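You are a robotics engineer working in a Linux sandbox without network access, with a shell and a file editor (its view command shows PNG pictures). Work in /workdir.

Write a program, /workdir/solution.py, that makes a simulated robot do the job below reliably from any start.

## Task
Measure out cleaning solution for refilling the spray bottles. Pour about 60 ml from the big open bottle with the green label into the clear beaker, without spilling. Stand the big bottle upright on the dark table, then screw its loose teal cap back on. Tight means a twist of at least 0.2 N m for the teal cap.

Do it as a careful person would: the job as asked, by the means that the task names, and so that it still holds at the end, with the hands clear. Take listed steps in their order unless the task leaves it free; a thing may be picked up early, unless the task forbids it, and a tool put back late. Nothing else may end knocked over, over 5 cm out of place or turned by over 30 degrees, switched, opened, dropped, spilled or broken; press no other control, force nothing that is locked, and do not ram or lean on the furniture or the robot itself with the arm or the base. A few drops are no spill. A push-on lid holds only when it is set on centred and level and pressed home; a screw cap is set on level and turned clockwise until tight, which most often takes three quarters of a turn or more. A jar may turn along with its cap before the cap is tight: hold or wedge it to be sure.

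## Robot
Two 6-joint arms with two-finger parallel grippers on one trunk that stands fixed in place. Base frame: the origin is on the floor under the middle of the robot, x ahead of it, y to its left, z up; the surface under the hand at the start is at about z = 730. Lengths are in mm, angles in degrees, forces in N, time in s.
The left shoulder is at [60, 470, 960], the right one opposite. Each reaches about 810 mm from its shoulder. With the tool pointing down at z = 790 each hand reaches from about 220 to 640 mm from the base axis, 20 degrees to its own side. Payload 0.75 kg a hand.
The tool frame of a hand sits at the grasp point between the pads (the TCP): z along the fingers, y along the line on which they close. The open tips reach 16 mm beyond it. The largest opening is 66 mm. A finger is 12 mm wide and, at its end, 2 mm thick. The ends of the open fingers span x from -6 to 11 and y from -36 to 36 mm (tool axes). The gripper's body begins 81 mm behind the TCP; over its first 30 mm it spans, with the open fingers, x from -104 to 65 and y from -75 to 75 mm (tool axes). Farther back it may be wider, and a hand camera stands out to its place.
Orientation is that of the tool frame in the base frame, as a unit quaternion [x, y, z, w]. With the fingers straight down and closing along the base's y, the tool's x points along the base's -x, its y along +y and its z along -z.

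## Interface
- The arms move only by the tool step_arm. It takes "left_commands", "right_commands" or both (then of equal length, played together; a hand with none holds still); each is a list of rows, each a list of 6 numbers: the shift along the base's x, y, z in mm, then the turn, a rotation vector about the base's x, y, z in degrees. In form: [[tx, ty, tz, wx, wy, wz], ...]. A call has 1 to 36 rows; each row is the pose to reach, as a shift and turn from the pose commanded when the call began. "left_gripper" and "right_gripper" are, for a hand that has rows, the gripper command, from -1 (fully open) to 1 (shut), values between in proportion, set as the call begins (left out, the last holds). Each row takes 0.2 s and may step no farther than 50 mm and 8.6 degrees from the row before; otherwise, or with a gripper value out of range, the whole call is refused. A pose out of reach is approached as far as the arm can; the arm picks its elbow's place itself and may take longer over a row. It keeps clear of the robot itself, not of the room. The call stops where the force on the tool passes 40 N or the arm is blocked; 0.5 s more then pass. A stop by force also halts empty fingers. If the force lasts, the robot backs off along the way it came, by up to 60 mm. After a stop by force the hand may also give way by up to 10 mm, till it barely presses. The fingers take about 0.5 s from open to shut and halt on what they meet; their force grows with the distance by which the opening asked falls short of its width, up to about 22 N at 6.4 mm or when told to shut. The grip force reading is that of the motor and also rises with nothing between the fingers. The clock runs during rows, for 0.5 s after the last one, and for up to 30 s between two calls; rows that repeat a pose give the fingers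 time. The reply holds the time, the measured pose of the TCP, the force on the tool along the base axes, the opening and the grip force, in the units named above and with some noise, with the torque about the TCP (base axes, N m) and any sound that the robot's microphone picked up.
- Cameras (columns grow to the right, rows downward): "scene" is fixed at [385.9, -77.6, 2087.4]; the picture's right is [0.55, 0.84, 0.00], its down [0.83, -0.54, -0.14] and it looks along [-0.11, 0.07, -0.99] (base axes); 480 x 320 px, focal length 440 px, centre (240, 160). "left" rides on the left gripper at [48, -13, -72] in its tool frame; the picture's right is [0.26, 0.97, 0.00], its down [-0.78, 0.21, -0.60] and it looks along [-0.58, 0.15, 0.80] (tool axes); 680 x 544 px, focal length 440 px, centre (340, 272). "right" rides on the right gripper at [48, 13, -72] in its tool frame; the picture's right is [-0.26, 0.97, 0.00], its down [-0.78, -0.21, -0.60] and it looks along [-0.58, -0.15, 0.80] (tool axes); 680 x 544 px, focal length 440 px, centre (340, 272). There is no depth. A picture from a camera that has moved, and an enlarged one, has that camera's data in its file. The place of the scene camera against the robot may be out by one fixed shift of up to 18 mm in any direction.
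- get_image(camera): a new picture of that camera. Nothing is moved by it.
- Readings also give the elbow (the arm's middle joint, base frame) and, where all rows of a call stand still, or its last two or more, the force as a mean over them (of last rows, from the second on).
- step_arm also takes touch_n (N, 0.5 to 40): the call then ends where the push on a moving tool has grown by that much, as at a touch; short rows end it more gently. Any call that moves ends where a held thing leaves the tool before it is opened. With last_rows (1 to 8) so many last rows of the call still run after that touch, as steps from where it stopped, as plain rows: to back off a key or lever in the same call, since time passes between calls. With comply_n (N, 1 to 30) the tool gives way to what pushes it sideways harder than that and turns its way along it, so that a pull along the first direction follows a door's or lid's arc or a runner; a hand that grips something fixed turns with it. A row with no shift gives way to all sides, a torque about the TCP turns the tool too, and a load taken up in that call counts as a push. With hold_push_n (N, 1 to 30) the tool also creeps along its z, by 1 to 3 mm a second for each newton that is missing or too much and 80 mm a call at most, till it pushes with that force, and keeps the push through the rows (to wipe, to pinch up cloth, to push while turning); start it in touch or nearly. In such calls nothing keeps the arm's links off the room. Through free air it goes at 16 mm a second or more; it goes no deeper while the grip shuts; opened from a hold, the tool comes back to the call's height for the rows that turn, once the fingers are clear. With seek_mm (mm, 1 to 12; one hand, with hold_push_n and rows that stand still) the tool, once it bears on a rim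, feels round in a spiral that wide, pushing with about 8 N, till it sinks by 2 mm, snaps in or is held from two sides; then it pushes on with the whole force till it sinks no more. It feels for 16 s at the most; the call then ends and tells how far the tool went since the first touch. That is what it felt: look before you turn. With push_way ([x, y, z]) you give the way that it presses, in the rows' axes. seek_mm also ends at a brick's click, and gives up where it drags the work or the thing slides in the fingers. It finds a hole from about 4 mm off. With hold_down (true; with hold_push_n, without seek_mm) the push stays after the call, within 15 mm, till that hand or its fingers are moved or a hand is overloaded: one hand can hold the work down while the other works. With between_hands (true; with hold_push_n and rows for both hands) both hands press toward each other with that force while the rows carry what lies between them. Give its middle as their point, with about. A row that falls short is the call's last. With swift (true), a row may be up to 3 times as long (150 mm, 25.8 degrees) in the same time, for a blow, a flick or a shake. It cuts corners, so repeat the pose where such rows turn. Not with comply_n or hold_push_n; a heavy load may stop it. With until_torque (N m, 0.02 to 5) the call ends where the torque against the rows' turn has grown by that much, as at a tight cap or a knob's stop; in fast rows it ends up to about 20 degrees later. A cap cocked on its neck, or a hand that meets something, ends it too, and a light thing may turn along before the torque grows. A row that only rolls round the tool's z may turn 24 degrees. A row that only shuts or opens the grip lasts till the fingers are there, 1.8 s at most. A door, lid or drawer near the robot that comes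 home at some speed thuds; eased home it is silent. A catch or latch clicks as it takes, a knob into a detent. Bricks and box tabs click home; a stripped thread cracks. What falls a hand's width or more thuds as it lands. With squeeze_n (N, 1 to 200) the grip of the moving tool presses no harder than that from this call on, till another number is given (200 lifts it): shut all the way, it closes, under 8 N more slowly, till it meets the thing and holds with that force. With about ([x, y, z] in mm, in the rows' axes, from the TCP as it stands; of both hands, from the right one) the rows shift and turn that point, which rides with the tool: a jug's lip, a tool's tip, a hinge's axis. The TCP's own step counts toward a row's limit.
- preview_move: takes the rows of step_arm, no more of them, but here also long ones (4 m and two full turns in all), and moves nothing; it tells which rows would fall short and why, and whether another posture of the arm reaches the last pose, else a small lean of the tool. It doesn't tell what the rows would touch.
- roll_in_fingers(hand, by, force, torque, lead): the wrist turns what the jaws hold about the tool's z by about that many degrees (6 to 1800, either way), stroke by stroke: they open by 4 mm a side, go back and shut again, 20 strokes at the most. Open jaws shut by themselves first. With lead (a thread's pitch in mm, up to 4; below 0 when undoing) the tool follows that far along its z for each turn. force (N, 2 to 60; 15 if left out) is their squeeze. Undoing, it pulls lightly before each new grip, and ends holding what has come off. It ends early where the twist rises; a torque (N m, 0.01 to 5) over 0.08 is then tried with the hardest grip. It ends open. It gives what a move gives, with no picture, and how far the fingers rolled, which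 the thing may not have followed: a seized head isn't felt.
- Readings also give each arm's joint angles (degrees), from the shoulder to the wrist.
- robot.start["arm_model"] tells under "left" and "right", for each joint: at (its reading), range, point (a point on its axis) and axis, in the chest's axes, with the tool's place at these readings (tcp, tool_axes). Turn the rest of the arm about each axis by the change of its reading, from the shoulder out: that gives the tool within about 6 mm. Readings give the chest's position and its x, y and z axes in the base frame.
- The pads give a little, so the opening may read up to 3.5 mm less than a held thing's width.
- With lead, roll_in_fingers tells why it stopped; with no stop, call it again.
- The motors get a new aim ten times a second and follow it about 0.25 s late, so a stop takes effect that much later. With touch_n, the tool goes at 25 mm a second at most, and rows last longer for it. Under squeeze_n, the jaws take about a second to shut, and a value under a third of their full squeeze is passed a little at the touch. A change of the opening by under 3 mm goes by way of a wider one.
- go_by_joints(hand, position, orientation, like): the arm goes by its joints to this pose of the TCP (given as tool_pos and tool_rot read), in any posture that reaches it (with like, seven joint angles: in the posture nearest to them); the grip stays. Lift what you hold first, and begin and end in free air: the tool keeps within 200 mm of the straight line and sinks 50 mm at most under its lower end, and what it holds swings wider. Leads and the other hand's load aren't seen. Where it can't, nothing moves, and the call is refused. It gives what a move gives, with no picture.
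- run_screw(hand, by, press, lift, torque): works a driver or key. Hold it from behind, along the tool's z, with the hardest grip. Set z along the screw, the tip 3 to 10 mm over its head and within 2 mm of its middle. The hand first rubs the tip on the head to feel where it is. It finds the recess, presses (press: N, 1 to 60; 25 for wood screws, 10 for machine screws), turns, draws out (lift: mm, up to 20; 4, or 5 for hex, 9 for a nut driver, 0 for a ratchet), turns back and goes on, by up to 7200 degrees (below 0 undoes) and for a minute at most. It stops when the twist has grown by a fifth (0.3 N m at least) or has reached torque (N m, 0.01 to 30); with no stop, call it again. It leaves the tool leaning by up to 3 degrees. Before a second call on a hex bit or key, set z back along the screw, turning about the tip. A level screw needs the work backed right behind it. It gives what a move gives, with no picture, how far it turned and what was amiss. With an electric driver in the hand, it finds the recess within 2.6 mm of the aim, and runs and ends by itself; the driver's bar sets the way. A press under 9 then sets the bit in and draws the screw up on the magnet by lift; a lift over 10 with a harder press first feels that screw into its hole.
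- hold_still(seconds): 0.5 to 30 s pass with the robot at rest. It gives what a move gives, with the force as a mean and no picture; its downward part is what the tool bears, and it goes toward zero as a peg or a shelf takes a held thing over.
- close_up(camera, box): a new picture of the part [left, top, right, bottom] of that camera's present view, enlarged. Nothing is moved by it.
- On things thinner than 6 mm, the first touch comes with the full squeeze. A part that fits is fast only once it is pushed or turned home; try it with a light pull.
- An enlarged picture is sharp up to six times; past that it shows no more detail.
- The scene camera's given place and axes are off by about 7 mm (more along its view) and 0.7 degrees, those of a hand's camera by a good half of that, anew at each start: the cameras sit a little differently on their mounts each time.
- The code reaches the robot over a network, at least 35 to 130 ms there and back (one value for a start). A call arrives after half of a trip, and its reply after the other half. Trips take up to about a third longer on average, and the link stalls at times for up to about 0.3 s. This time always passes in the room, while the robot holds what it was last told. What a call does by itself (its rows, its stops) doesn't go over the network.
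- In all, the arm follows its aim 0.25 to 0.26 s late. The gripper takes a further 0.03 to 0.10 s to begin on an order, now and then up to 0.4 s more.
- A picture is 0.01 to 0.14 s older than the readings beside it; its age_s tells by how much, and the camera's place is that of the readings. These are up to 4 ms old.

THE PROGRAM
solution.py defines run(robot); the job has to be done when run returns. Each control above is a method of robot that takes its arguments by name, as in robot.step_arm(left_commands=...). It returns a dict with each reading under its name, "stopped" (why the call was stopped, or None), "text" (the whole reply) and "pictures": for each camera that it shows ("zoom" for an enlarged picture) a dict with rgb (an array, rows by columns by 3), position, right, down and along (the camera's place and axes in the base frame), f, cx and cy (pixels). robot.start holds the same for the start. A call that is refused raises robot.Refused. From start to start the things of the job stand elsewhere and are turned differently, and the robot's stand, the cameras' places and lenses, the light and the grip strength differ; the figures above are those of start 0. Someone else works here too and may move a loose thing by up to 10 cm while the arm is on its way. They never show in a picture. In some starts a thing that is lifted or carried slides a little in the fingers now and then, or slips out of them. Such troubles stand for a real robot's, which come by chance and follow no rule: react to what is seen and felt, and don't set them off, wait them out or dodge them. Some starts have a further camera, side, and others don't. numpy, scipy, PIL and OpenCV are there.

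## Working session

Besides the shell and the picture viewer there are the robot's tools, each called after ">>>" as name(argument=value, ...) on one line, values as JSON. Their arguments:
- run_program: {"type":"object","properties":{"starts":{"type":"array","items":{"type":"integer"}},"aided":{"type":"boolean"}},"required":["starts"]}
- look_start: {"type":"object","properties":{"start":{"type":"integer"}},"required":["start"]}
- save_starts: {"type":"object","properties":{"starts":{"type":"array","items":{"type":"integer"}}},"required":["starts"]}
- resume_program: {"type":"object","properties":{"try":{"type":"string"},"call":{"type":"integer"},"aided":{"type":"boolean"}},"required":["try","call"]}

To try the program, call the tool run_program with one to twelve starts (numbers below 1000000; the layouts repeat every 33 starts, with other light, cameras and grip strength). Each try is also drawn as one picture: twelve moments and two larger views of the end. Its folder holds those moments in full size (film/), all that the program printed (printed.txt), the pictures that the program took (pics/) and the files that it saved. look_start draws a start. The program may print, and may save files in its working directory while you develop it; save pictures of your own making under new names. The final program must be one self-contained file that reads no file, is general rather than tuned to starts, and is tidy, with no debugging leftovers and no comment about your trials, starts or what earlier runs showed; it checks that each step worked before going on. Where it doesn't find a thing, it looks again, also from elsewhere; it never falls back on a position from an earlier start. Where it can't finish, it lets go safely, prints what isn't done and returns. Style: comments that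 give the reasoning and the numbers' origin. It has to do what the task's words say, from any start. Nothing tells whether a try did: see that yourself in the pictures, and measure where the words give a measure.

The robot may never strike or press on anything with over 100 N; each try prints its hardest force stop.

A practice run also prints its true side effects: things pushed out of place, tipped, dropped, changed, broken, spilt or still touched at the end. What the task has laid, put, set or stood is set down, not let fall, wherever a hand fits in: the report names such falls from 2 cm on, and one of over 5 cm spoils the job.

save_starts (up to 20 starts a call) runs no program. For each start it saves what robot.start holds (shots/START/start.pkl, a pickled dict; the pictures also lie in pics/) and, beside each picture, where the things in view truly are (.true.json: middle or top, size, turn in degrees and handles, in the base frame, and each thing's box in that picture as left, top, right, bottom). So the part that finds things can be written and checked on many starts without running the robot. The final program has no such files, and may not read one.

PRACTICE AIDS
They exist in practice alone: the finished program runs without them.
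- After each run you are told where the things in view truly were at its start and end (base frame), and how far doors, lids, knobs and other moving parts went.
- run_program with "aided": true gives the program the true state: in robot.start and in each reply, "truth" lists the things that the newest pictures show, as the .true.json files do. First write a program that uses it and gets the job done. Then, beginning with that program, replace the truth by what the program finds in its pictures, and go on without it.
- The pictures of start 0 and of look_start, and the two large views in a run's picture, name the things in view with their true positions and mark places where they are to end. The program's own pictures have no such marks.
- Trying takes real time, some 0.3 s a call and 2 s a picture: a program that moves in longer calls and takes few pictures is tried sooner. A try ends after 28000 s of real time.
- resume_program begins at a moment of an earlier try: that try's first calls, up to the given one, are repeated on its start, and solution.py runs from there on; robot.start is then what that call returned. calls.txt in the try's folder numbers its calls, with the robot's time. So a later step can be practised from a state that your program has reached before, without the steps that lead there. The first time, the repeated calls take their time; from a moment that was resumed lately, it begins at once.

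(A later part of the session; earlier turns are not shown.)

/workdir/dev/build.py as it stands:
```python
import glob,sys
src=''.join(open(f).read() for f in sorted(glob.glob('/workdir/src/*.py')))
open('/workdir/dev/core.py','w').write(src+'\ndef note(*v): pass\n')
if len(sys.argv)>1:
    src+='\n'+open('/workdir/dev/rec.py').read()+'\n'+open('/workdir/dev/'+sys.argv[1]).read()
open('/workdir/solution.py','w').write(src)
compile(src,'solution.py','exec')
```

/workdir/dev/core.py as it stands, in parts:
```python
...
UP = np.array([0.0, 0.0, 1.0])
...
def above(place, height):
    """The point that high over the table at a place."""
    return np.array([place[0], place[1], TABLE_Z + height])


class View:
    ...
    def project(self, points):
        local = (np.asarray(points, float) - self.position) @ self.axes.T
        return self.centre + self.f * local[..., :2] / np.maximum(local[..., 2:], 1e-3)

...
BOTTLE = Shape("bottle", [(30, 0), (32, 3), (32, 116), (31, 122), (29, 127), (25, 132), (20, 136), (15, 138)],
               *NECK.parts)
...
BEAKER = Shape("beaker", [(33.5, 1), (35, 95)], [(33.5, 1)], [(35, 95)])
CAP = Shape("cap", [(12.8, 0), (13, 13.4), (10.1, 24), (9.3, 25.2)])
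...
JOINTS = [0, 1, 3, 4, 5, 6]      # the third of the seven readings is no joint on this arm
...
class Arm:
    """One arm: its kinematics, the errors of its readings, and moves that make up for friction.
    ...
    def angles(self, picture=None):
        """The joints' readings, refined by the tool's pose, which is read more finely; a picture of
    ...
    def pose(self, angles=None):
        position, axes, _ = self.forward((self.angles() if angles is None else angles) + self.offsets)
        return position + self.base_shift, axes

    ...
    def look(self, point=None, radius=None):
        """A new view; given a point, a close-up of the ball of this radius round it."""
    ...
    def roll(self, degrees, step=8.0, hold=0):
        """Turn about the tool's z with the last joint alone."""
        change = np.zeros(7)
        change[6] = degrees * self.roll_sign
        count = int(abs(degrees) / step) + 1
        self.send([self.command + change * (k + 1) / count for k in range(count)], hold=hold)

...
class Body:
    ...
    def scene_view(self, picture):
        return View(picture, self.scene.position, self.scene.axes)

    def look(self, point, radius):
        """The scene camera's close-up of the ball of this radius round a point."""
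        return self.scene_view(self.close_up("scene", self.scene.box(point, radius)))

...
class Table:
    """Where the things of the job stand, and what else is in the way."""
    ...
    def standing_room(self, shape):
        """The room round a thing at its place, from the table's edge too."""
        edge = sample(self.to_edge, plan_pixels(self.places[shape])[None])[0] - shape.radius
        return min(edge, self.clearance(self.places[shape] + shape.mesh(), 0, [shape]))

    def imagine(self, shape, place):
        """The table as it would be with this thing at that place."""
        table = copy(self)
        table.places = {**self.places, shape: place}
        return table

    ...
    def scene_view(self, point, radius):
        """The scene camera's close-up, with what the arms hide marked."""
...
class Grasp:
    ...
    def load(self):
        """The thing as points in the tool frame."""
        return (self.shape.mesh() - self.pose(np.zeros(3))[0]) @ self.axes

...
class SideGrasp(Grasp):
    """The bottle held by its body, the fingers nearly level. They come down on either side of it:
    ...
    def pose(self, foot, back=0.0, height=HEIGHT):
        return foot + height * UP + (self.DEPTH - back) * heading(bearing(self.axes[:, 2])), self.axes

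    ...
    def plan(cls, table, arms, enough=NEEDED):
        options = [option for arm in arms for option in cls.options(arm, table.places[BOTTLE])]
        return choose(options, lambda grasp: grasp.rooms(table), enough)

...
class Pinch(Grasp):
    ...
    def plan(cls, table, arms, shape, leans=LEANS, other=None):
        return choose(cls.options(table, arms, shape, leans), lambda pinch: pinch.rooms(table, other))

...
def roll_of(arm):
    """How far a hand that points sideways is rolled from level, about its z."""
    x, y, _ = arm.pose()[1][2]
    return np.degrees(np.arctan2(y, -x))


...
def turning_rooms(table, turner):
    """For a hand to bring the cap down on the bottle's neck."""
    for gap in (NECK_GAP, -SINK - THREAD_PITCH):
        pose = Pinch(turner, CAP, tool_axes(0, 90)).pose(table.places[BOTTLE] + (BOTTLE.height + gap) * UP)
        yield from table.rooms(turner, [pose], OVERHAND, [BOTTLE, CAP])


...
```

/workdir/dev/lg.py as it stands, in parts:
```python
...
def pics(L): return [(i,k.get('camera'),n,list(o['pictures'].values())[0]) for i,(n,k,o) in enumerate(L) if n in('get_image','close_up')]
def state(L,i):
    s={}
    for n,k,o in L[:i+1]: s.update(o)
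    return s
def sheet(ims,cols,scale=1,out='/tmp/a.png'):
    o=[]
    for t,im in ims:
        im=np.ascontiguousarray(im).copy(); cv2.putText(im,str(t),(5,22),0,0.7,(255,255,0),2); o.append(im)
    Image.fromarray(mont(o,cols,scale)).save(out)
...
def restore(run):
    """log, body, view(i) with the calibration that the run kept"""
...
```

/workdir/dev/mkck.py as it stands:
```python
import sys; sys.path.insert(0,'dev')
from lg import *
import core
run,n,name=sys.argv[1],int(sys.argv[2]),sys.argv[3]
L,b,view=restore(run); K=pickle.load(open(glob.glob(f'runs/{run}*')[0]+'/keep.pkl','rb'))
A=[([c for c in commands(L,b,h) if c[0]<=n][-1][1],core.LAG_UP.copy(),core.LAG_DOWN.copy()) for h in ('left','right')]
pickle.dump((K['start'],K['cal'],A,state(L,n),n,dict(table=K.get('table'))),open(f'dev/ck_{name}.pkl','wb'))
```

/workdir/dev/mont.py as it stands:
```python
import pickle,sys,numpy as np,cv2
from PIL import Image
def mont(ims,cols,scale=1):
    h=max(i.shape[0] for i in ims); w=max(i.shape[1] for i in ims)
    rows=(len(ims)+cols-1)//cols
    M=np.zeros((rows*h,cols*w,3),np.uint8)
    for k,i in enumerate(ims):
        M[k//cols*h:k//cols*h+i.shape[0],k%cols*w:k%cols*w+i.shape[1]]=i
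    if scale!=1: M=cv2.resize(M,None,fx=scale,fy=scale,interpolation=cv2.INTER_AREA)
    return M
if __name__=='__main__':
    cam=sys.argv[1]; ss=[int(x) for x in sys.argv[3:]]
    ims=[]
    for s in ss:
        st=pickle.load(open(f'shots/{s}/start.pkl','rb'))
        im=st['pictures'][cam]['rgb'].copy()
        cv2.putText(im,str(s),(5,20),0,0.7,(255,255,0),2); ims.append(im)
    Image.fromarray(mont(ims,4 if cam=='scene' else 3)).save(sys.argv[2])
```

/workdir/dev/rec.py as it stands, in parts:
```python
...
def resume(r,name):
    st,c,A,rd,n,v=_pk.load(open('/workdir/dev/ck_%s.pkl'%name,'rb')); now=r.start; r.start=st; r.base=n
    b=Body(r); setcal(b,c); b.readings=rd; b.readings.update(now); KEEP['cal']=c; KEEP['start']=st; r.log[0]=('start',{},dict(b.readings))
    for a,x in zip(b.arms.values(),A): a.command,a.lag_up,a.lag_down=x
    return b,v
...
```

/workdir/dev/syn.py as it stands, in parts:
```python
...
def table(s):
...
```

View /tmp/b.png

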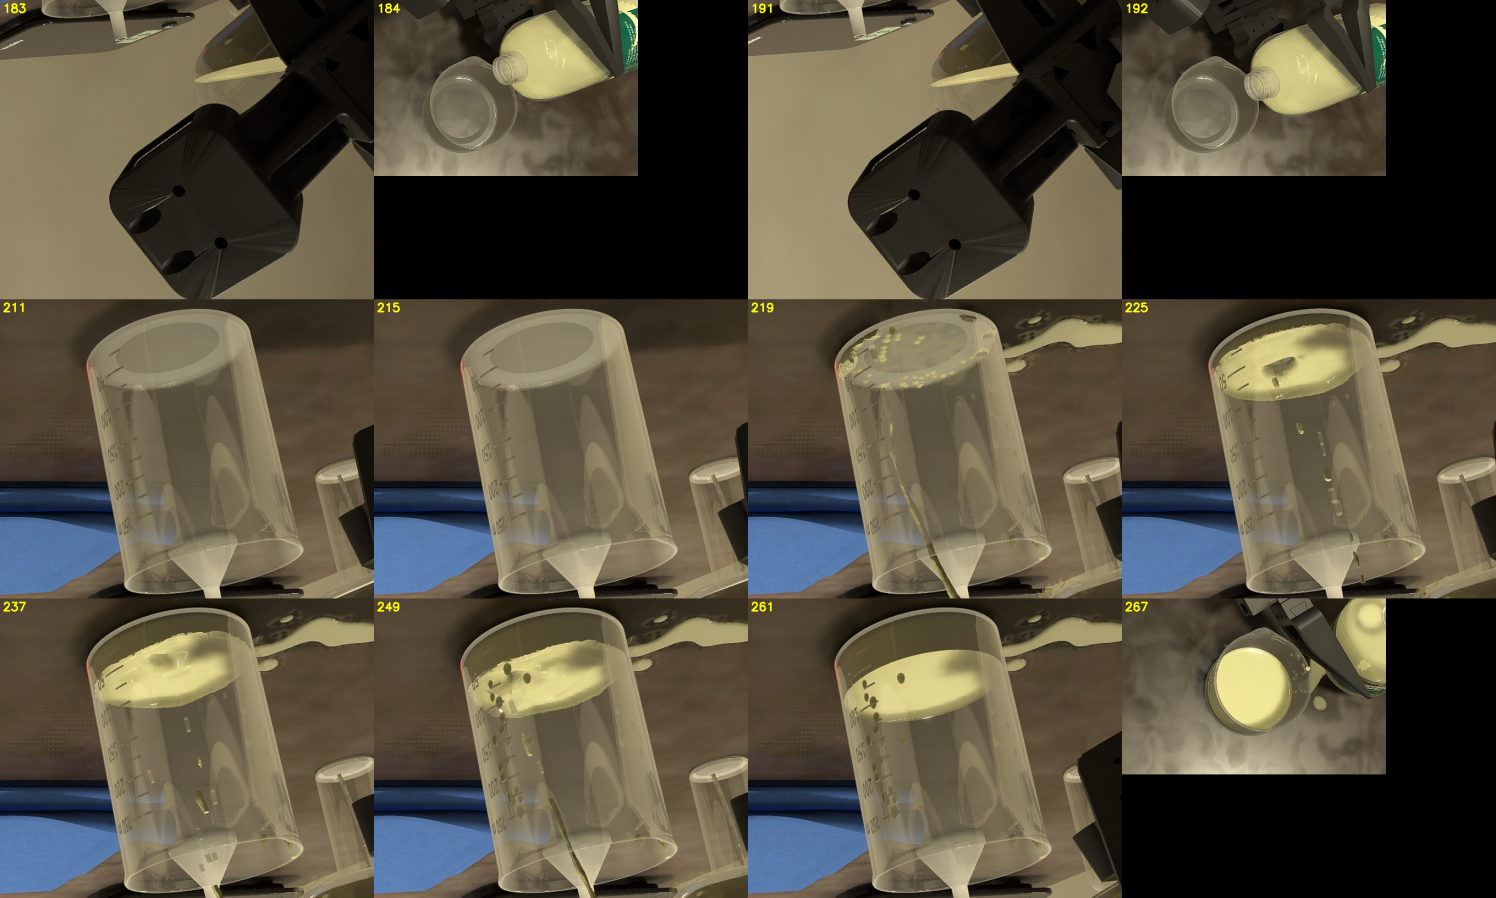

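View /tmp/a.png

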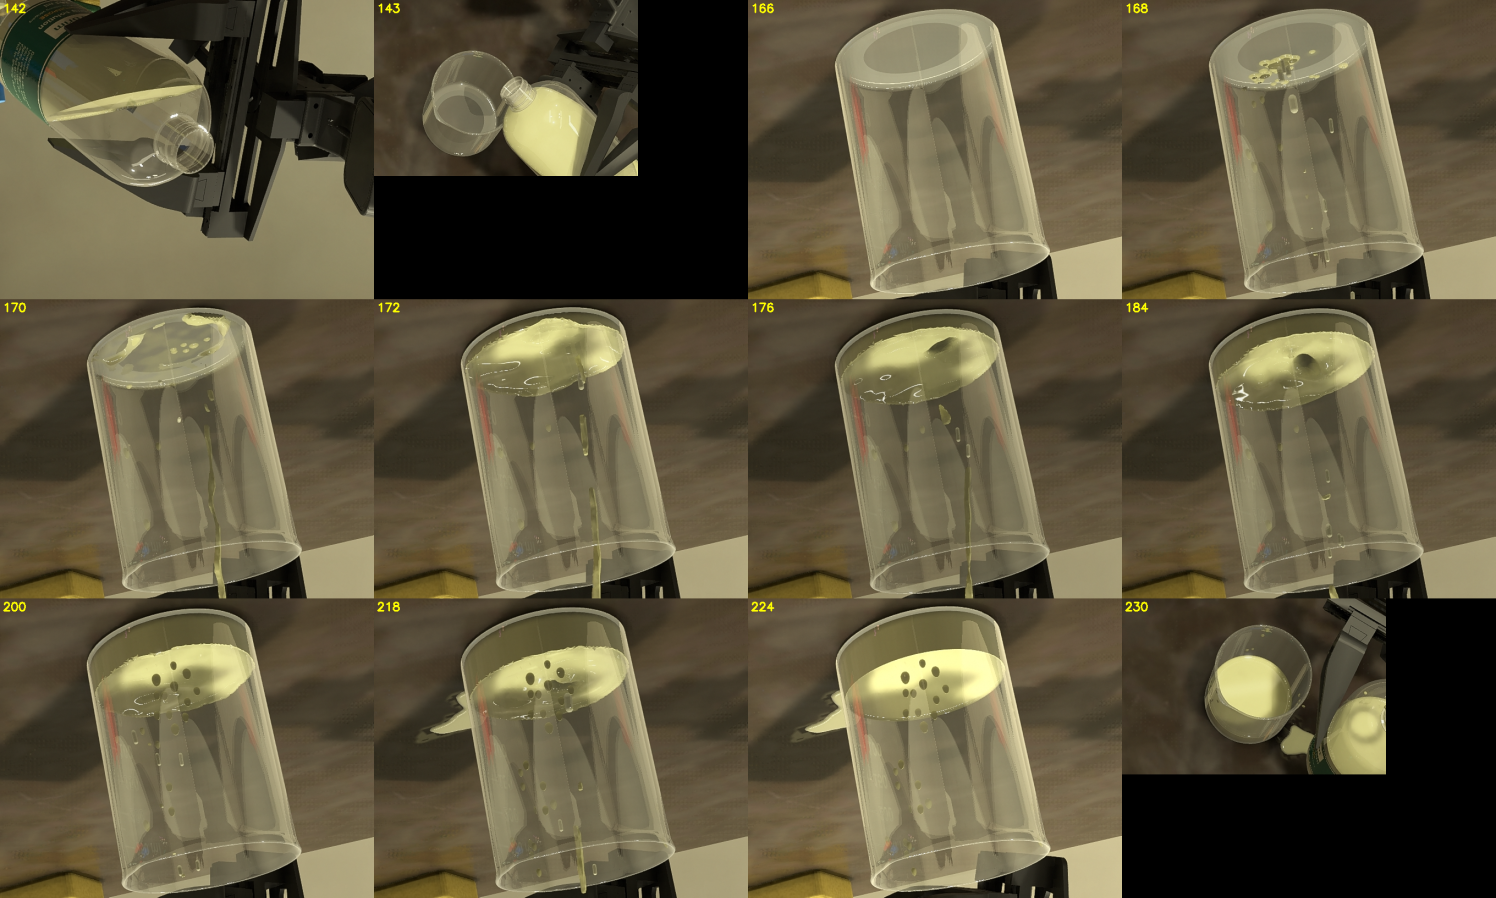

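```bash
cd /workdir && cat > dev/pud.py <<'EOF'
# the last scene close-up of the beaker: python3 dev/pud.py RUNPREFIX...
from lg import *
from core import *
ims=[]
for pre in sys.argv[1:]:
  for d in sorted(glob.glob(f'/workdir/runs/{pre}*')):
    run=d.split('/')[-1]
    try: L,b,view=restore(run); foot=pickle.load(open(d+'/keep.pkl','rb'))['table']['places']['beaker']
    except Exception as e: continue
    best=None
    for i,c,n,p in pics(L):
        if c=='scene' and p['f']>1500:
            v=b.scene_view(p)
            if np.linalg.norm(v.project(foot+47*UP)-[240,160])<25: best=i,p
    ims.append((run.split('start')[1],best[1]['rgb']))
sheet(ims,5,0.62)
EOF
python3 dev/pud.py 026 031
```

```text
(no output)
```

View /tmp/a.png

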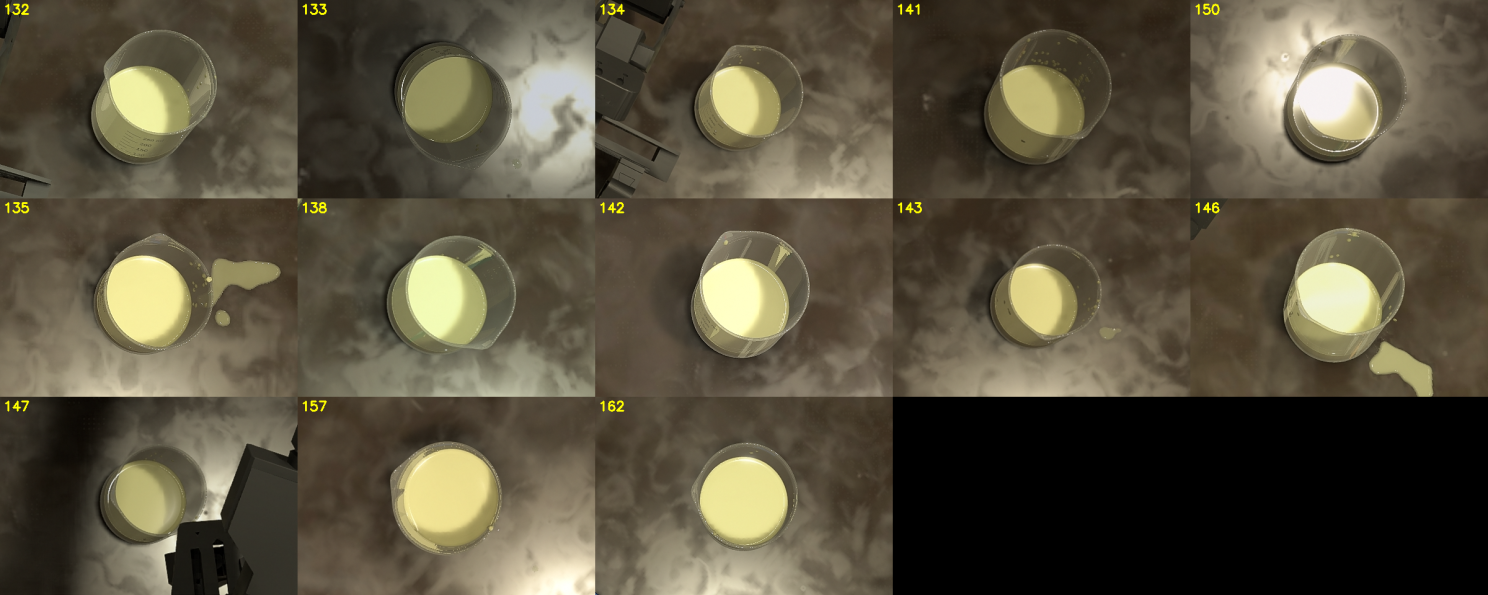

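```bash
cd /workdir && python3 - <<'EOF'
import sys; sys.path.insert(0,'dev')
from lg import *
L=load('031_start135'); D={i:p['rgb'][::-1,::-1] for i,c,n,p in pics(L)}
for i in (211,213,215,217,219,221): print(i,state(L,i)['time_s'],state(L,i)['left_joint angles'],state(L,i)['left_width'])
sheet([(i,D[i]) for i in (215,217,219,221)],2,1.0)
EOF
grep "^pour" runs/031_start135/notes.txt | sed -n 8,18p
```

```text
211 268.5 [40.0, 38.3, 0.0, 115.3, 83.8, -76.6, -107.2] 56.8
213 269.6 [40.0, 38.3, 0.0, 115.3, 83.8, -76.6, -108.1] 56.8
215 270.6 [40.0, 38.3, 0.0, 115.3, 83.8, -76.6, -109.8] 56.8
217 271.6 [40.0, 38.3, 0.0, 115.3, 83.8, -76.6, -110.5] 56.8
219 272.6 [40.0, 38.3, 0.0, 115.3, 83.8, -76.6, -112.1] 56.8
221 273.6 [40.0, 38.3, 0.0, 115.3, 83.6, -76.5, -112.7] 56.8
pour 209 267.5 76.49 0.0 1.2
pour 211 268.5 78.06 0.0 1.2
pour 213 269.6 78.99 0.0 1.2
pour 215 270.6 80.69 0.0 1.2
pour 217 271.6 81.39 0.0 1.2
pour 219 272.6 82.93 0.0 1.2
pour 223 273.6 83.57 15.76 0.0
pour 227 274.9 83.7 23.92 0.0
pour 231 276.2 83.72 30.04 0.6
pour 235 277.5 84.61 33.21 0.0
pour 239 278.8 84.55 38.88 0.6
```

View /tmp/a.png

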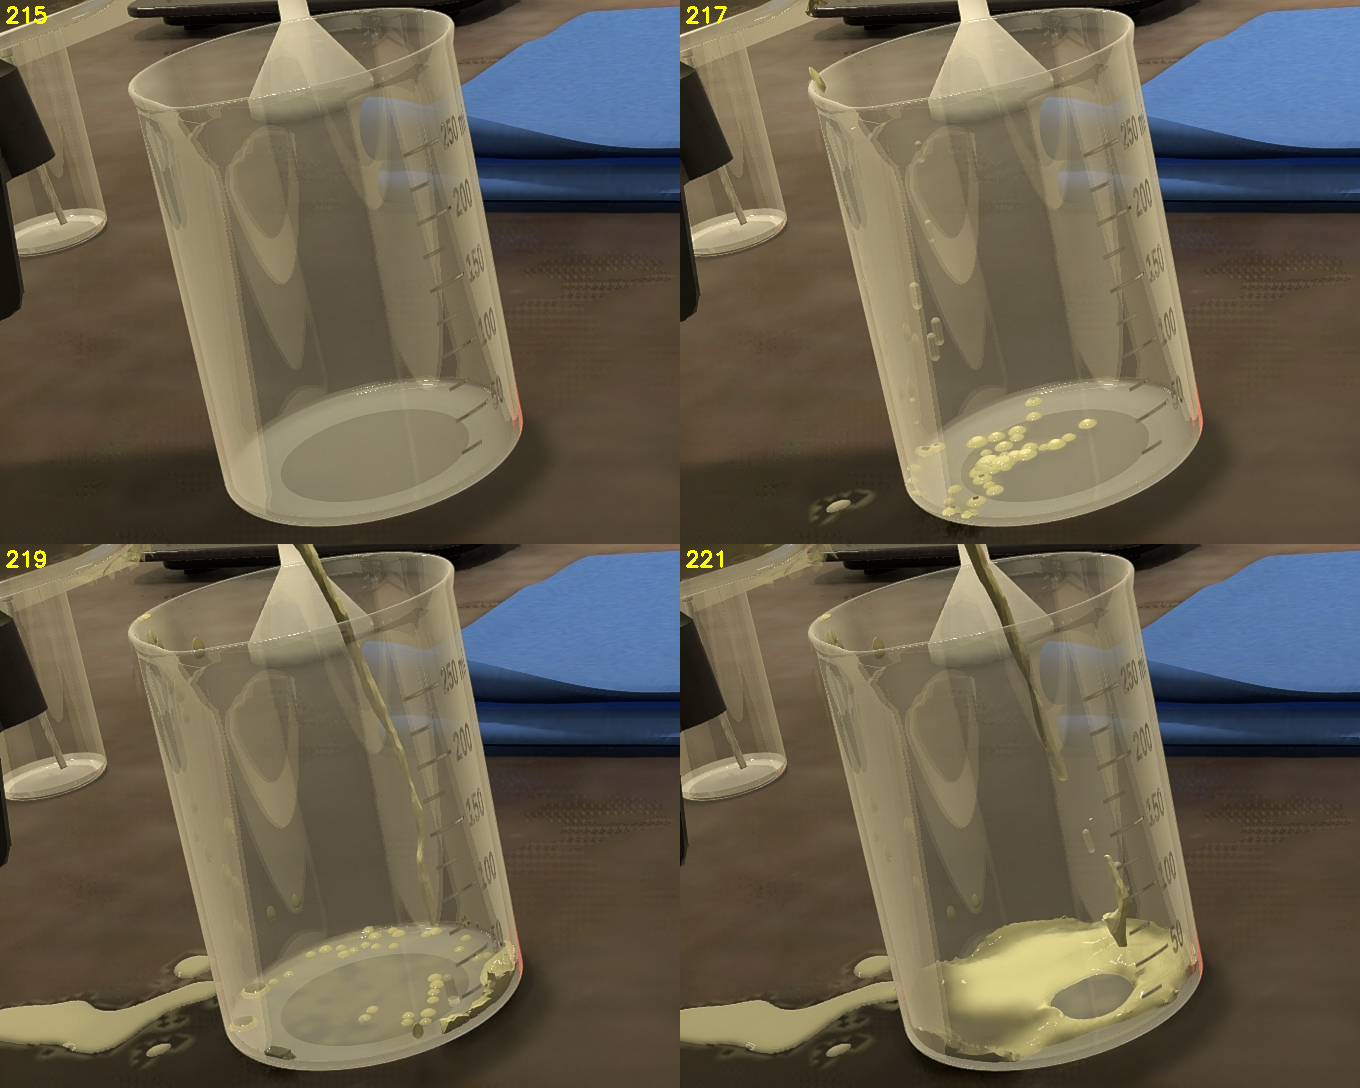

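```bash
cd /workdir; sed -n 192,198p runs/031_start135/calls.txt | tr '\n' ';'; python3 dev/mkck.py 031_start135 193 p135 && cat > dev/e24.py <<'EOF'
def go(r):
    b,v=resume(r,'p135'); a=b.arms['left']; w=b.arms['right']
    beaker=v['table']['places']['beaker']
    def to(t,step): a.roll(t-roll_of(a),step)
    to(78,2.5)
    for t in [79,80,80.4,80.8,81.2,81.2,81.6,81.6,82,82,82,82,82,82.5,82.5,82.5,83,83,83,83,84,84,84,84,84,84,84,84,84,84]:
        a.roll(t-roll_of(a) if t>roll_of(a)+0.3 else 0)
        w.look(beaker+85*UP,95); print(len(r.log)-1,b.readings['time_s'],round(roll_of(a),1),end='; ')
    a.roll(-16); w.look(beaker+85*UP,95)
    to(20,5); b.look(beaker+40*UP,110)
EOF
python3 dev/build.py e24.py
```

```text
192 257.6 s close_up;193 258.9 s step_arm;194 260.4 s step_arm;195 260.5 s close_up;196 261.5 s step_arm;197 261.7 s close_up;198 262.5 s step_arm;
```

>>> resume_program(try="031_start135", call=193)

```text
start 135: the program ran to its end; ended at 294 s after 65 calls; force stops 0; side effects: solution bottle is still touched; picture: runs/032_start135/film.png
truly, at the start (base frame, mm): solution bottle middle [577.0, 126.0, 808.0], turned 64.0 degrees; lab beaker middle [518.0, 255.0, 777.0], turned 2.0 degrees; dark table top [650.0, 92.0, 730.0], turned -180.0 degrees; white spray button middle [512.0, -174.0, 839.0], slid to -0.0 (shut 0.0, open 5.0); flip lid of the solution bottle middle [400.0, -20.0, 750.0], turned to -0.0 degrees (shut 0.0, open 150.0); teal cap middle [400.0, -20.0, 740.0], turned -180.0 degrees; white spray head middle [512.0, -174.0, 807.0], turned 70.0 degrees; white-topped spray bottle middle [512.0, -174.0, 777.0], turned 70.0 degrees; pink spray button middle [583.0, -201.0, 837.0], slid to -0.0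 (shut 0.0, open 5.0); dip tube of the white head middle [511.0, -170.0, 756.0], turned to -0.1 degrees (shut -32.0, open 32.0); pink spray head middle [583.0, -201.0, 805.0], turned -140.0 degrees; blue spray button middle [520.0, 450.0, 837.0], slid to -0.0 (shut 0.0, open 5.0); purple spray button middle [639.0, -192.0, 837.0], slid to -0.0 (shut 0.0, open 5.0); blue spray head middle [520.0, 450.0, 805.0], turned 0.0 degrees; pink-topped spray bottle middle [583.0, -201.0, 776.0], turned -140.0 degrees; purple spray head middle [639.0, -192.0, 805.0], turned -30.0 degrees
truly, at the end (base frame, mm): solution bottle middle [484.0, 332.0, 861.0], turned 100.0 degrees; lab beaker middle [518.0, 255.0, 777.0], turned 2.0 degrees; dark table top [650.0, 92.0, 730.0], turned -180.0 degrees; blue spray button middle [520.0, 450.0, 837.0], slid to -0.0 (shut 0.0, open 5.0); blue spray head middle [520.0, 450.0, 805.0], turned 0.0 degrees; blue-topped spray bottle middle [520.0, 450.0, 776.0], turned 0.0 degrees; flip lid of the solution bottle middle [400.0, -20.0, 750.0], turned to -0.0 degrees (shut 0.0, open 150.0); green spray button middle [630.0, 470.0, 839.0], slid to -0.0 (shut 0.0, open 5.0); green spray head middle [630.0, 470.0, 807.0], turned -120.0 degrees; green-topped spray bottle middle [630.0, 470.0, 777.0], turned -120.0 degrees; dip tube of the green head middle [629.0, 466.0, 756.0], turned to -0.1 degrees (shut -32.0, open 32.0); folded duster middle [748.0, 285.0, 741.0]; sponge middle [540.0, 620.0, 746.0]; white spray button middle [512.0, -174.0, 839.0], slid to -0.0 (shut 0.0, open 5.0); white spray head middle [512.0, -174.0, 807.0], turned 70.0 degrees; white-topped spray bottle middle [512.0, -174.0, 777.0], turned 70.0 degrees
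truly, parts that move: white spray button slides from 0 (shut) to 5 (open) mm: -0 at the start, -0 to -0 on the way, -0 at the end; flip lid of the solution bottle turns from 0 (shut) to 150 (open) degrees: -0 at the start, -0 to -0 on the way, -0 at the end; pink spray button slides from 0 (shut) to 5 (open) mm: -0 at the start, -0 to -0 on the way, -0 at the end; dip tube of the white head turns from -32 (shut) to 32 (open) degrees: -0.1 at the start, -0.1 to -0.1 on the way, -0.1 at the end; blue spray button slides from 0 (shut) to 5 (open) mm: -0 at the start, -0 to -0 on the way, -0 at the end; purple spray button slides from 0 (shut) to 5 (open) mm: -0 at the start, -0 to -0 on the way, -0 at the end; green spray button slides from 0 (shut) to 5 (open) mm: -0 at the start, -0 to -0 on the way, -0 at the end; dip tube of the green head turns from -32 (shut) to 32 (open) degrees: -0.1 at the start, -0.1 to -0.1 on the way, -0.1 at the end
3 260.5 78.9; 5 261.5 79.8; 7 262.5 80.7; 9 263.5 80.7; 11 264.5 81.3; 13 265.5 81.3; 15 266.4 81.4; 17 267.5 81.4; 19 268.5 81.5; 21 269.5 82.5; 23 270.5 82.4; 25 271.5 82.4; 27 272.4 82.4; 29 273.4 82.4; 31 274.5 82.4; 33 275.4 82.4; 35 276.5 83.0; 37 277.5 83.1; 39 278.5 83.1; 41 279.6 83.1; 43 280.6 83.6; 45 281.6 84.5; 47 282.6 84.4; 49 283.6 84.4; 51 284.6 84.4; 53 285.6 84.3; 55 286.6 84.3; 57 287.6 84.3; 59 288.6 84.2; 61 289.6 84.2;
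```

```bash
cd /workdir && python3 - <<'EOF'
import sys; sys.path.insert(0,'dev')
from lg import *
L=load('032'); D={i:p['rgb'][::-1,::-1] for i,c,n,p in pics(L)}
sheet([(i,D[i][40:,60:540]) for i in (7,9,11,13,15,19,21,23,27,33,37,43,45,49,53,57,61,63)],6,0.52)
EOF
```

```text
(no output)
```

View /tmp/a.png

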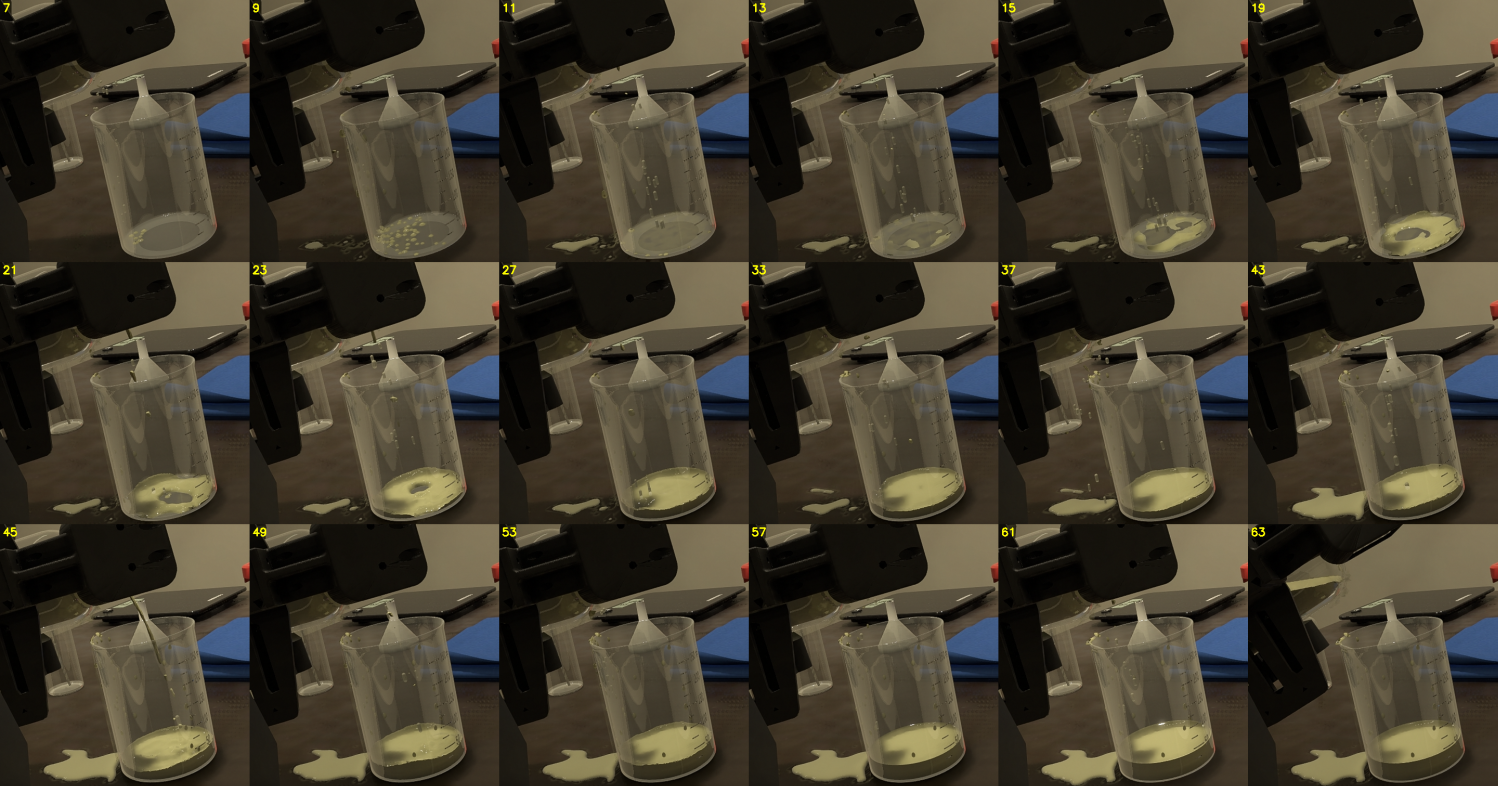

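```bash
cd /workdir && cat > dev/flow.py <<'EOF'
import glob,numpy as np,sys
from scipy.optimize import least_squares
np.set_printoptions(suppress=True,linewidth=200,precision=2)
R=[]
for pre in sys.argv[1:]:
  for d in sorted(glob.glob(f'/workdir/runs/{pre}*')):
    rows=[];rest=None;fl=[]
    for l in open(d+'/notes.txt'):
        w=l.split()
        if w[0]=='pour' and w[1][0].isdigit(): rows.append([float(x) for x in w[2:6]])
        if w[0]=='flow': fl.append(float(w[1]))
        if w[0]=='rest': rest=float(w[1]); break
    if rest: R.append((d[-3:],np.array(rows),rest,fl))
def sim(rows,k,c,p,t0,lag):
    ts=np.arange(rows[0,0],rows[-1,0]+1.5,0.05); V=0; out=[]
    idx=np.clip(np.searchsorted(rows[:,0],ts+0.4,side='right')-1,0,None)
    for th in rows[idx,1]:
        V+=0.05*k*10*(max(0,c*(th-t0)-V)/10)**p; out.append(V)
    return np.interp(rows[:,0]+lag,ts,out)
def res(x):
    return np.concatenate([(sim(r,*x[:3],x[4+i],x[3])-r[:,2])[r[:,2]>6] for i,(n,r,rest,fl) in enumerate(R)])
s=least_squares(res,[.45,12,1,0]+[80]*len(R),diff_step=1e-3,x_scale=[.1,1,.1,.1]+[.3]*len(R)); print(s.x,np.std(s.fun))
for n,r,rest,fl in R:
    m=r[r[:,2]>6]; print(n,'dt',np.diff(r[:5,0]).mean().round(2),np.diff(m[:,0]).mean().round(2),'tilt',m[0,1],'V',m[:,2].round(0),'flow',fl[-1],'rest',rest)
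EOF
python3 dev/flow.py 026 031
```

```text
[ 0.26  9.7   1.17 -0.07 78.26 78.76 78.3  78.21 78.69 79.45 78.35 78.84 77.89 79.08 78.87 77.84 78.12] 1.2791372750930652
132 dt 0.8 0.96 tilt 84.27 V [24. 34. 39. 42. 47. 50. 54. 54. 56.] flow 1.78 rest 61.55
133 dt 0.95 1.2 tilt 84.2 V [23. 33. 35. 41. 45. 47. 53.] flow 3.55 rest 58.83
134 dt 0.95 1.24 tilt 83.2 V [18. 27. 36. 37. 42. 43. 45. 52.] flow 4.81 rest 56.11
141 dt 0.82 0.96 tilt 83.99 V [20. 30. 38. 42. 45. 48. 51. 53.] flow 2.85 rest 58.83
150 dt 1.03 1.43 tilt 82.8 V [18. 25. 28. 31. 36. 40. 44. 48. 52. 53. 55. 57.] flow 1.56 rest 60.87
135 dt 1.0 1.31 tilt 83.57 V [16. 24. 30. 33. 39. 43. 47. 50.] flow 4.36 rest 60.19
138 dt 0.83 1.0 tilt 83.24 V [10. 24. 32. 35. 38. 43. 43. 47. 52.] flow 4.76 rest 60.19
142 dt 1.0 1.36 tilt 82.9 V [16. 24. 28. 30. 35. 39. 41. 45. 52. 53. 55. 57.] flow 1.48 rest 60.19
143 dt 0.98 1.2 tilt 83.17 V [21. 30. 36. 40. 42. 46. 51. 55.] flow 3.31 rest 60.19
146 dt 0.88 1.04 tilt 84.35 V [18. 28. 35. 37. 43. 46. 50. 52. 53. 54. 56.] flow 1.84 rest 60.87
147 dt 0.9 1.04 tilt 84.67 V [21. 31. 37. 42. 46. 48. 50. 52. 55.] flow 2.26 rest 59.51
157 dt 1.02 1.34 tilt 82.87 V [21. 30. 35. 41. 43. 47. 52. 51. 56. 56.] flow 1.66 rest 54.75
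162 dt 0.98 1.27 tilt 82.82 V [18. 26. 32. 37. 40. 43. 46. 50. 53. 56.] flow 2.63 rest 61.55
```

```bash
cd /workdir && cat > /tmp/c.py <<'EOF'
import numpy as np
rng=np.random.default_rng(0)
def pour(dry,wet,npts,late):
    t0=rng.uniform(77.7,79.5); dt1=rng.uniform(.8,1.05); dt2=dt1*1.25; th=70+rng.uniform(0,1.2); V=0; t=0; T=[];Vs=[]; step=0; weak=0; peak=0; f=0
    def adv(d,th):
        nonlocal V,t,weak,peak,f
        for _ in range(int(round(d/.02))):
            f=2.6*(max(0,9.7*(th-t0)-V)/10)**1.17; V+=.02*f; weak+=.02*f*(f<3.5); peak=max(peak,f)
        t+=d
    cur=th
    for _ in range(60):
        th+=step; adv(.35,cur); cur=th+rng.normal(0,.2)*(step>0); adv(dt1-.35,cur)
        if V<10: step=dry; continue
        T.append(t); Vs.append(V+rng.normal(0,1.3)); adv(dt2-dt1,cur)
        flow=np.polyfit(T[-npts:],Vs[-npts:],1)[0] if len(T)>1 else 10
        vol=np.polyval(np.polyfit(T[-npts:],Vs[-npts:],1),T[-1]) if len(T)>1 else Vs[-1]
        left=(60-vol)/max(flow,1)-late
        if left<dt2: adv(max(left,0),cur); break
        step=wet*(flow<8)
    adv(.6,cur)
    return V,weak,peak,f
for dry,wet,n,late in [(1.2,.5,3,.75),(1.2,.7,3,.75),(1.2,.9,3,.75),(1.5,.7,3,.75),(1.5,.9,3,.75),(1.2,.7,4,.75),(1.8,.7,3,.75)]:
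    r=np.array([pour(dry,wet,n,late) for _ in range(300)]); print(dry,wet,n,'V %.1f sd %.1f range %.0f..%.0f'%(r[:,0].mean(),r[:,0].std(),r[:,0].min(),r[:,0].max()),'weak ml %.1f peak %.1f endflow %.1f min %.1f'%(r[:,1].mean(),r[:,2].mean(),r[:,3].mean(),r[:,3].min()))
EOF
python3 /tmp/c.py
```

```text
1.2 0.5 3 V 58.5 sd 2.4 range 52..64 weak ml 8.3 peak 9.0 endflow 2.8 min 1.6
1.2 0.7 3 V 58.7 sd 2.5 range 51..65 weak ml 3.3 peak 9.0 endflow 3.7 min 2.2
1.2 0.9 3 V 58.8 sd 2.6 range 50..68 weak ml 2.6 peak 9.3 endflow 4.5 min 2.4
1.5 0.7 3 V 58.6 sd 2.4 range 53..66 weak ml 2.8 peak 10.5 endflow 3.7 min 2.1
1.5 0.9 3 V 58.7 sd 2.6 range 48..66 weak ml 2.1 peak 10.6 endflow 4.4 min 2.3
1.2 0.7 4 V 59.0 sd 2.1 range 51..66 weak ml 3.3 peak 9.0 endflow 3.7 min 2.2
1.8 0.7 3 V 58.5 sd 2.7 range 50..66 weak ml 2.4 peak 12.2 endflow 3.7 min 2.0
```

```bash
cd /workdir && for s in 142 138; do grep "^turn\|^slid\|^STOP" runs/031_start$s/notes.txt | awk '$1=="turn" && $2>400 {printf "%d:%s(%s) ",$2,$3,$NF} $1!="turn"{printf "|%s| ",$1}'; echo; done; grep "^turn" runs/031_start142/notes.txt | awk 'NR%8==0' | cut -c1-60; echo; grep "^held\|^over neck\|^pressed\|^locate bottle" runs/031_start157/notes.txt | tail -44 | awk '{printf "%s  ", $0} /^pressed/{print ""}' | sed 's/  */ /g'
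```

```text
|slid| 410:0.0(2) 425:0.09(2) 430:0.14(2) 435:-0.01(2) 450:0.07(2) 465:0.06(2) 480:0.07(2) 495:0.09(2) 500:0.03(2) 515:0.1(2) |slid| 520:0.05(2) 535:0.04(2) 550:0.01(2) 565:0.21(2) 570:0.19(2) 575:0.2(2) 580:0.22(2) 585:0.14(2) 590:0.19(2) 595:0.15(8) 600:0.25(8) 605:0.26(8) 610:0.24(8) 615:0.23(8) 620:0.2(8) 625:0.07(14) 640:0.13(14) 645:0.18(14) 650:0.23(14) 655:0.21(14) 660:0.24(14) |STOP| 665:-0.03(20) 680:-0.05(20) 695:0.02(20) |slid| 710:0.06(20) 725:0.11(20) 730:0.04(20) 745:0.17(20) 750:0.05(20) 765:0.04(20) 780:0.04(20) 795:0.33(20) 800:0.24(20) 805:0.13(20) 810:0.18(20) 815:0.2(20) 820:0.25(20) 825:0.33(20) 830:0.31(20) 835:0.1(26) 840:0.13(26) 845:0.2(26) 850:0.23(26) 855:0.26(26) 860:0.27(26) 865:0.19(26) 870:0.17(26) 875:0.17(26) 880:0.32(26) |slid| 885:0.07(26) 900:0.02(26) 915:0.19(26) 920:0.1(26) 925:0.13(26) 930:0.18(26) 935:0.06(26) 950:0.05(26) 965:0.26(26) 970:0.3(26) 975:0.39(26) 
|slid| 415:0.11(2) 430:0.09(2) 445:0.17(2) 450:0.09(2) 465:0.07(2) 480:0.06(2) 495:0.03(2) 510:0.08(2) |slid| 525:0.04(2) 540:0.01(2) 555:0.05(2) 570:-0.02(2) 585:0.18(2) 590:0.18(2) 595:0.14(2) 600:0.05(2) 615:0.21(2) 620:0.24(2) 625:0.22(2) 630:0.19(2) 635:0.22(2) 640:0.23(2) 645:0.2(2) 650:0.17(2) 655:0.22(8) 660:0.3(8) 665:0.36(8) 670:0.29(8) 675:0.31(8) 680:0.22(8) 685:0.31(14) 690:0.38(14) 695:0.3(14) 700:0.37(14) 705:0.32(14) 
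turn 120.0 0.01 [-0.08  2.13 -0.98] 24.7 2
turn 230.0 -0.03 [ 1.5   0.87 -1.87] 24.7 2
turn 330.0 0.09 [ 1.8   0.31 -3.14] 24.7 2
turn 430.0 0.14 [ 2.69  0.12 -2.86] 24.5 2
turn 520.0 0.05 [ 2.09  0.4  -3.06] 24.7 2
turn 590.0 0.19 [ 0.63  1.31 -3.56] 24.7 2
turn 640.0 0.13 [ 1.55  0.75 -6.86] 23.8 14
turn 710.0 0.06 [ 3.96  2.57 -0.97] 24.0 20
turn 800.0 0.24 [ 4.62  0.49 -2.46] 24.0 20
turn 840.0 0.13 [ 0.71  1.83 -9.62] 23.6 26
turn 880.0 0.32 [  0.48   4.18 -11.44] 23.5 26
turn 950.0 0.05 [ 3.56  3.91 -2.82] 23.8 26

locate bottle 351 [ 0.67 -0.11 -0.44] 0.59 locate bottle 355 [ 1.33 -2.67 2.22] 0.54 locate bottle 378 [ 0.83 0.67 -2. ] 0.66 held 379 [-0.11 -0.22 0.11] 0.8 over neck 0 [-0.21 -0.59 -4.4 ] pressed [1.59 1.09 0.71] 
held 386 [-0.33 -0.33 0.56] 0.81 over neck 1 [-0.01 -0.9 -5.51] pressed [0.4 1.75 0.19] 
held 394 [-0.33 -0.33 0.56] 0.81 over neck 2 [-0.68 -0.4 -6.7 ] pressed [ 1.77 -0.01 0.24] 
held 403 [-0.56 -0.33 0.89] 0.81 over neck 3 [-0.41 0.55 -6.31] pressed [ 0.4 0. -0.01] 
held 411 [-0.44 -0.33 0.67] 0.8 over neck 4 [ 0.61 -0.06 -7.62] pressed [ 0.8 1.23 -0.07] 
held 420 [-0.56 -0.33 0.78] 0.8 over neck 5 [ 0.36 0.16 -3.65] pressed [ 0.12 0.81 -0.27] 
held 428 [-1.11 -0.56 1.67] 0.77 over neck 6 [ 0.72 -0.55 -4.51] pressed [ 0.56 1.01 -0.76] 
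held 436 [-1. -0.56 1.56] 0.76 over neck 7 [-0.02 0.25 -2.68] pressed [ 0.72 1.19 -1.06] 
held 444 [-1. -0.44 1.44] 0.77 over neck 8 [ 0.83 0.42 -4.62] pressed [ 0.64 1.16 -0.93] 
held 454 [-1. -0.56 1.56] 0.77 over neck 9 [-0.2 0.22 -4.35] pressed [ 0.8 0.42 -0.46] 
held 462 [-1.11 -0.56 1.67] 0.77 over neck 10 [-0.13 -0.52 -2.67] pressed [ 0.23 0.57 -1.2 ] 
held 470 [-1.11 -0.56 1.67] 0.78 over neck 11 [-0.77 0.04 -2.78] pressed [ 1.56 0.52 -0.94] 
locate bottle 481 [ 1. 0.83 -1.67] 0.66 held 482 [-0.78 -0.44 1. ] 0.77 over neck 0 [ 0.29 0.45 -2.39] pressed [ 1.19 0.67 -9.24] 
locate bottle 546 [2. 0.22 0. ] 0.89 
```

```bash
cd /workdir && cat > dev/map.py <<'EOF'
# capping spots: python3 dev/map.py LAYOUT|RUN r|l [side-elbow over-elbow]
import sys; sys.path.insert(0,'dev')
A=sys.argv[:]; sys.argv=['x','0']
from syn import *
def kept(run):
    import lg
    L,b,view=lg.restore(run); K=pickle.load(open(glob.glob(f'/workdir/runs/{run}*')[0]+'/keep.pkl','rb'))['table']
    T=Table.__new__(Table); T.body=b; T.doubts={}; T.tab=K['tab']; T.to_edge=K['to_edge'].astype(np.float32); T.clutter=[(h,d.astype(np.float32)) for h,d in K['clutter']]
    T.places={s:K['places'][s.name] for s in (BOTTLE,CAP,BEAKER)}
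    return T
if __name__=='__main__':
  T=table(int(A[1])) if len(A[1])<3 else kept(A[1]); arms=T.body.arms; print({s.name:p[:2] for s,p in T.places.items()})
  if len(A)>3:
    def ease(self,angles):
        spare=np.minimum(angles-self.limits[:,0],self.limits[:,1]-angles)[JOINTS].min()
        return min(4*spare,2*(abs(angles[5])-8),angles[3]-(float(A[3]) if angles[5]<0 else float(A[4])))
    core.Arm.ease=ease
  ys=range(160,-201,-20); xs=range(445,229,-20)
  def lim(g):
    m=30
    for r in g:
        m=min(m,r)
        if m<0: break
    return m
  for h in A[2]:
    a=arms['left' if h=='l' else 'right']; print('turner',h); print('     '+' '.join('%4d'%y for y in ys))
    def f(p):
        t=T.imagine(BOTTLE,p)
        if t.standing_room(BOTTLE)<10: return '   x'
        r=lim(turning_rooms(t,a))
        if r<0: return '   .'
        q=SideGrasp.plan(t,[a.other],0)[1]
        return '   -' if q<0 else '%4d'%min(r,q)
    for x in xs: print('%4d '%x+' '.join(f(above((x,y),0)) for y in ys))
EOF
(python3 dev/map.py 10 r 45 52 > /tmp/m1.txt 2>&1 &); python3 dev/map.py 6 r 45 52; sleep 5; cat /tmp/m1.txt;  python3 dev/map.py 6 r
```

```text
{'bottle': array([347., -70.]), 'cap': array([ 224., -200.]), 'beaker': array([378.,  91.])}
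turner r
      160  140  120  100   80   60   40   20    0  -20  -40  -60  -80 -100 -120 -140 -160 -180 -200
 445    .    .    x    x    x    x    .    .    .    .    .    .    .    .    5   10    -    -    -
 425    .    x    x    x    x    x    x    .    .    .    .    .    .    5   11   16    6    -    -
 405    x    x    x    x    x    x    x    x    .    .    .    .    5   11   13   15   15    2    -
 385    x    x    x    x    x    x    x    x    .    .    .    -    6    9   15   20   20    9    -
 365    x    x    x    x    x    x    x    x    .    .    -    -    6   16   16   16   16   16    1
 345    x    x    x    x    x    x    x    .    .    .    -    -    9   12   10   15   22   19    8
 325    .    x    x    x    x    x    x    .    .    -    -    -   13   16   16   18   18   20   11
 305    .    .    .    x    x    .    .    .    -    -    -    4   10   10   10    9   15   17   10
 285    .    .    .    .    .    .    .    .    -    -    -   11   16   18   18   22   21   21   13
 265    .    .    .    .    .    .    .    -    -    0    7    8    3    5    5    6   15    x    x
 245    x    x    x    x    x    x    x    x    x    x    x    x    x    x    x    x    x    x    x
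{'bottle': array([ 301., -118.]), 'cap': array([ 360., -200.]), 'beaker': array([339.,  33.])}
turner r
      160  140  120  100   80   60   40   20    0  -20  -40  -60  -80 -100 -120 -140 -160 -180 -200
 445    .    .    .    .    .    .    .    .    .    .    .    .    .    .    0    -    -    -    -
 425    .    .    .    .    .    .    .    .    .    .    .    .    .    -    1    -    -    -    -
 405    .    .    .    .    .    x    x    x    x    .    .    .    -    -    -    1    2    x    x
 385    .    .    .    .    x    x    x    x    x    x    .    -    -    -    -    -    x    x    x
 365    .    .    .    x    x    x    x    x    x    x    -    -    -    -    -    2    x    x    -
 345    .    .    .    x    x    x    x    x    x    x    x    -    -    -    -    -    x    x    x
 325    .    .    .    x    x    x    x    x    x    x    x    -    -    -    -    2    x    x    x
 305    .    .    .    x    x    x    x    x    x    x    -    -    -    -    -    -    -    -    0
 285    .    .    .    .    x    x    x    x    x    -    -    -    -    -    -    3    3    2    -
 265    .    .    .    .    .    .    x    x    -    -    -    -    -    -    -    -    -    -    -
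 245    x    x    x    x    x    x    x    x    x    x    x    x    x    x    x    x    x    x    x
{'bottle': array([347., -70.]), 'cap': array([ 224., -200.]), 'beaker': array([378.,  91.])}
turner r
      160  140  120  100   80   60   40   20    0  -20  -40  -60  -80 -100 -120 -140 -160 -180 -200
 445    .    .    x    x    x    x    .    .    .    .    .    .    .    .    4    -    -    -    -
 425    .    x    x    x    x    x    x    .    .    .    .    .    .    5    8    2    -    -    -
 405    x    x    x    x    x    x    x    x    .    .    .    .    5   11   12    7    0    -    -
 385    x    x    x    x    x    x    x    x    .    .    .    -    6    9   15   11    4    -    -
 365    x    x    x    x    x    x    x    x    .    .    -    -    6   16   16   14    7    0    -
 345    x    x    x    x    x    x    x    .    .    .    -    -    9   12   10   15    7    4    -
 325    .    x    x    x    x    x    x    .    .    -    -    -   13   16   16   18   12    5    -
 305    .    .    .    x    x    .    .    .    -    -    -    4   10   10   10    9    9    8    1
 285    .    .    .    .    .    .    .    .    -    -    -   11   16   18   18   19   13    2    -
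 265    .    .    .    .    .    .    .    -    -    0    7    8    3    5    5    6    7    x    x
 245    x    x    x    x    x    x    x    x    x    x    x    x    x    x    x    x    x    x    x
```

```bash
cd /workdir && cat > dev/e25.py <<'EOF'
def go(r):
    b,v=resume(r,'o141'); h=b.arms['left']
    p,A=h.pose()
    b.look(p-200*A[:,2],170)
    a=b.arms['right']; a.look()
EOF
python3 dev/build.py e25.py
```

```text
(no output)
```

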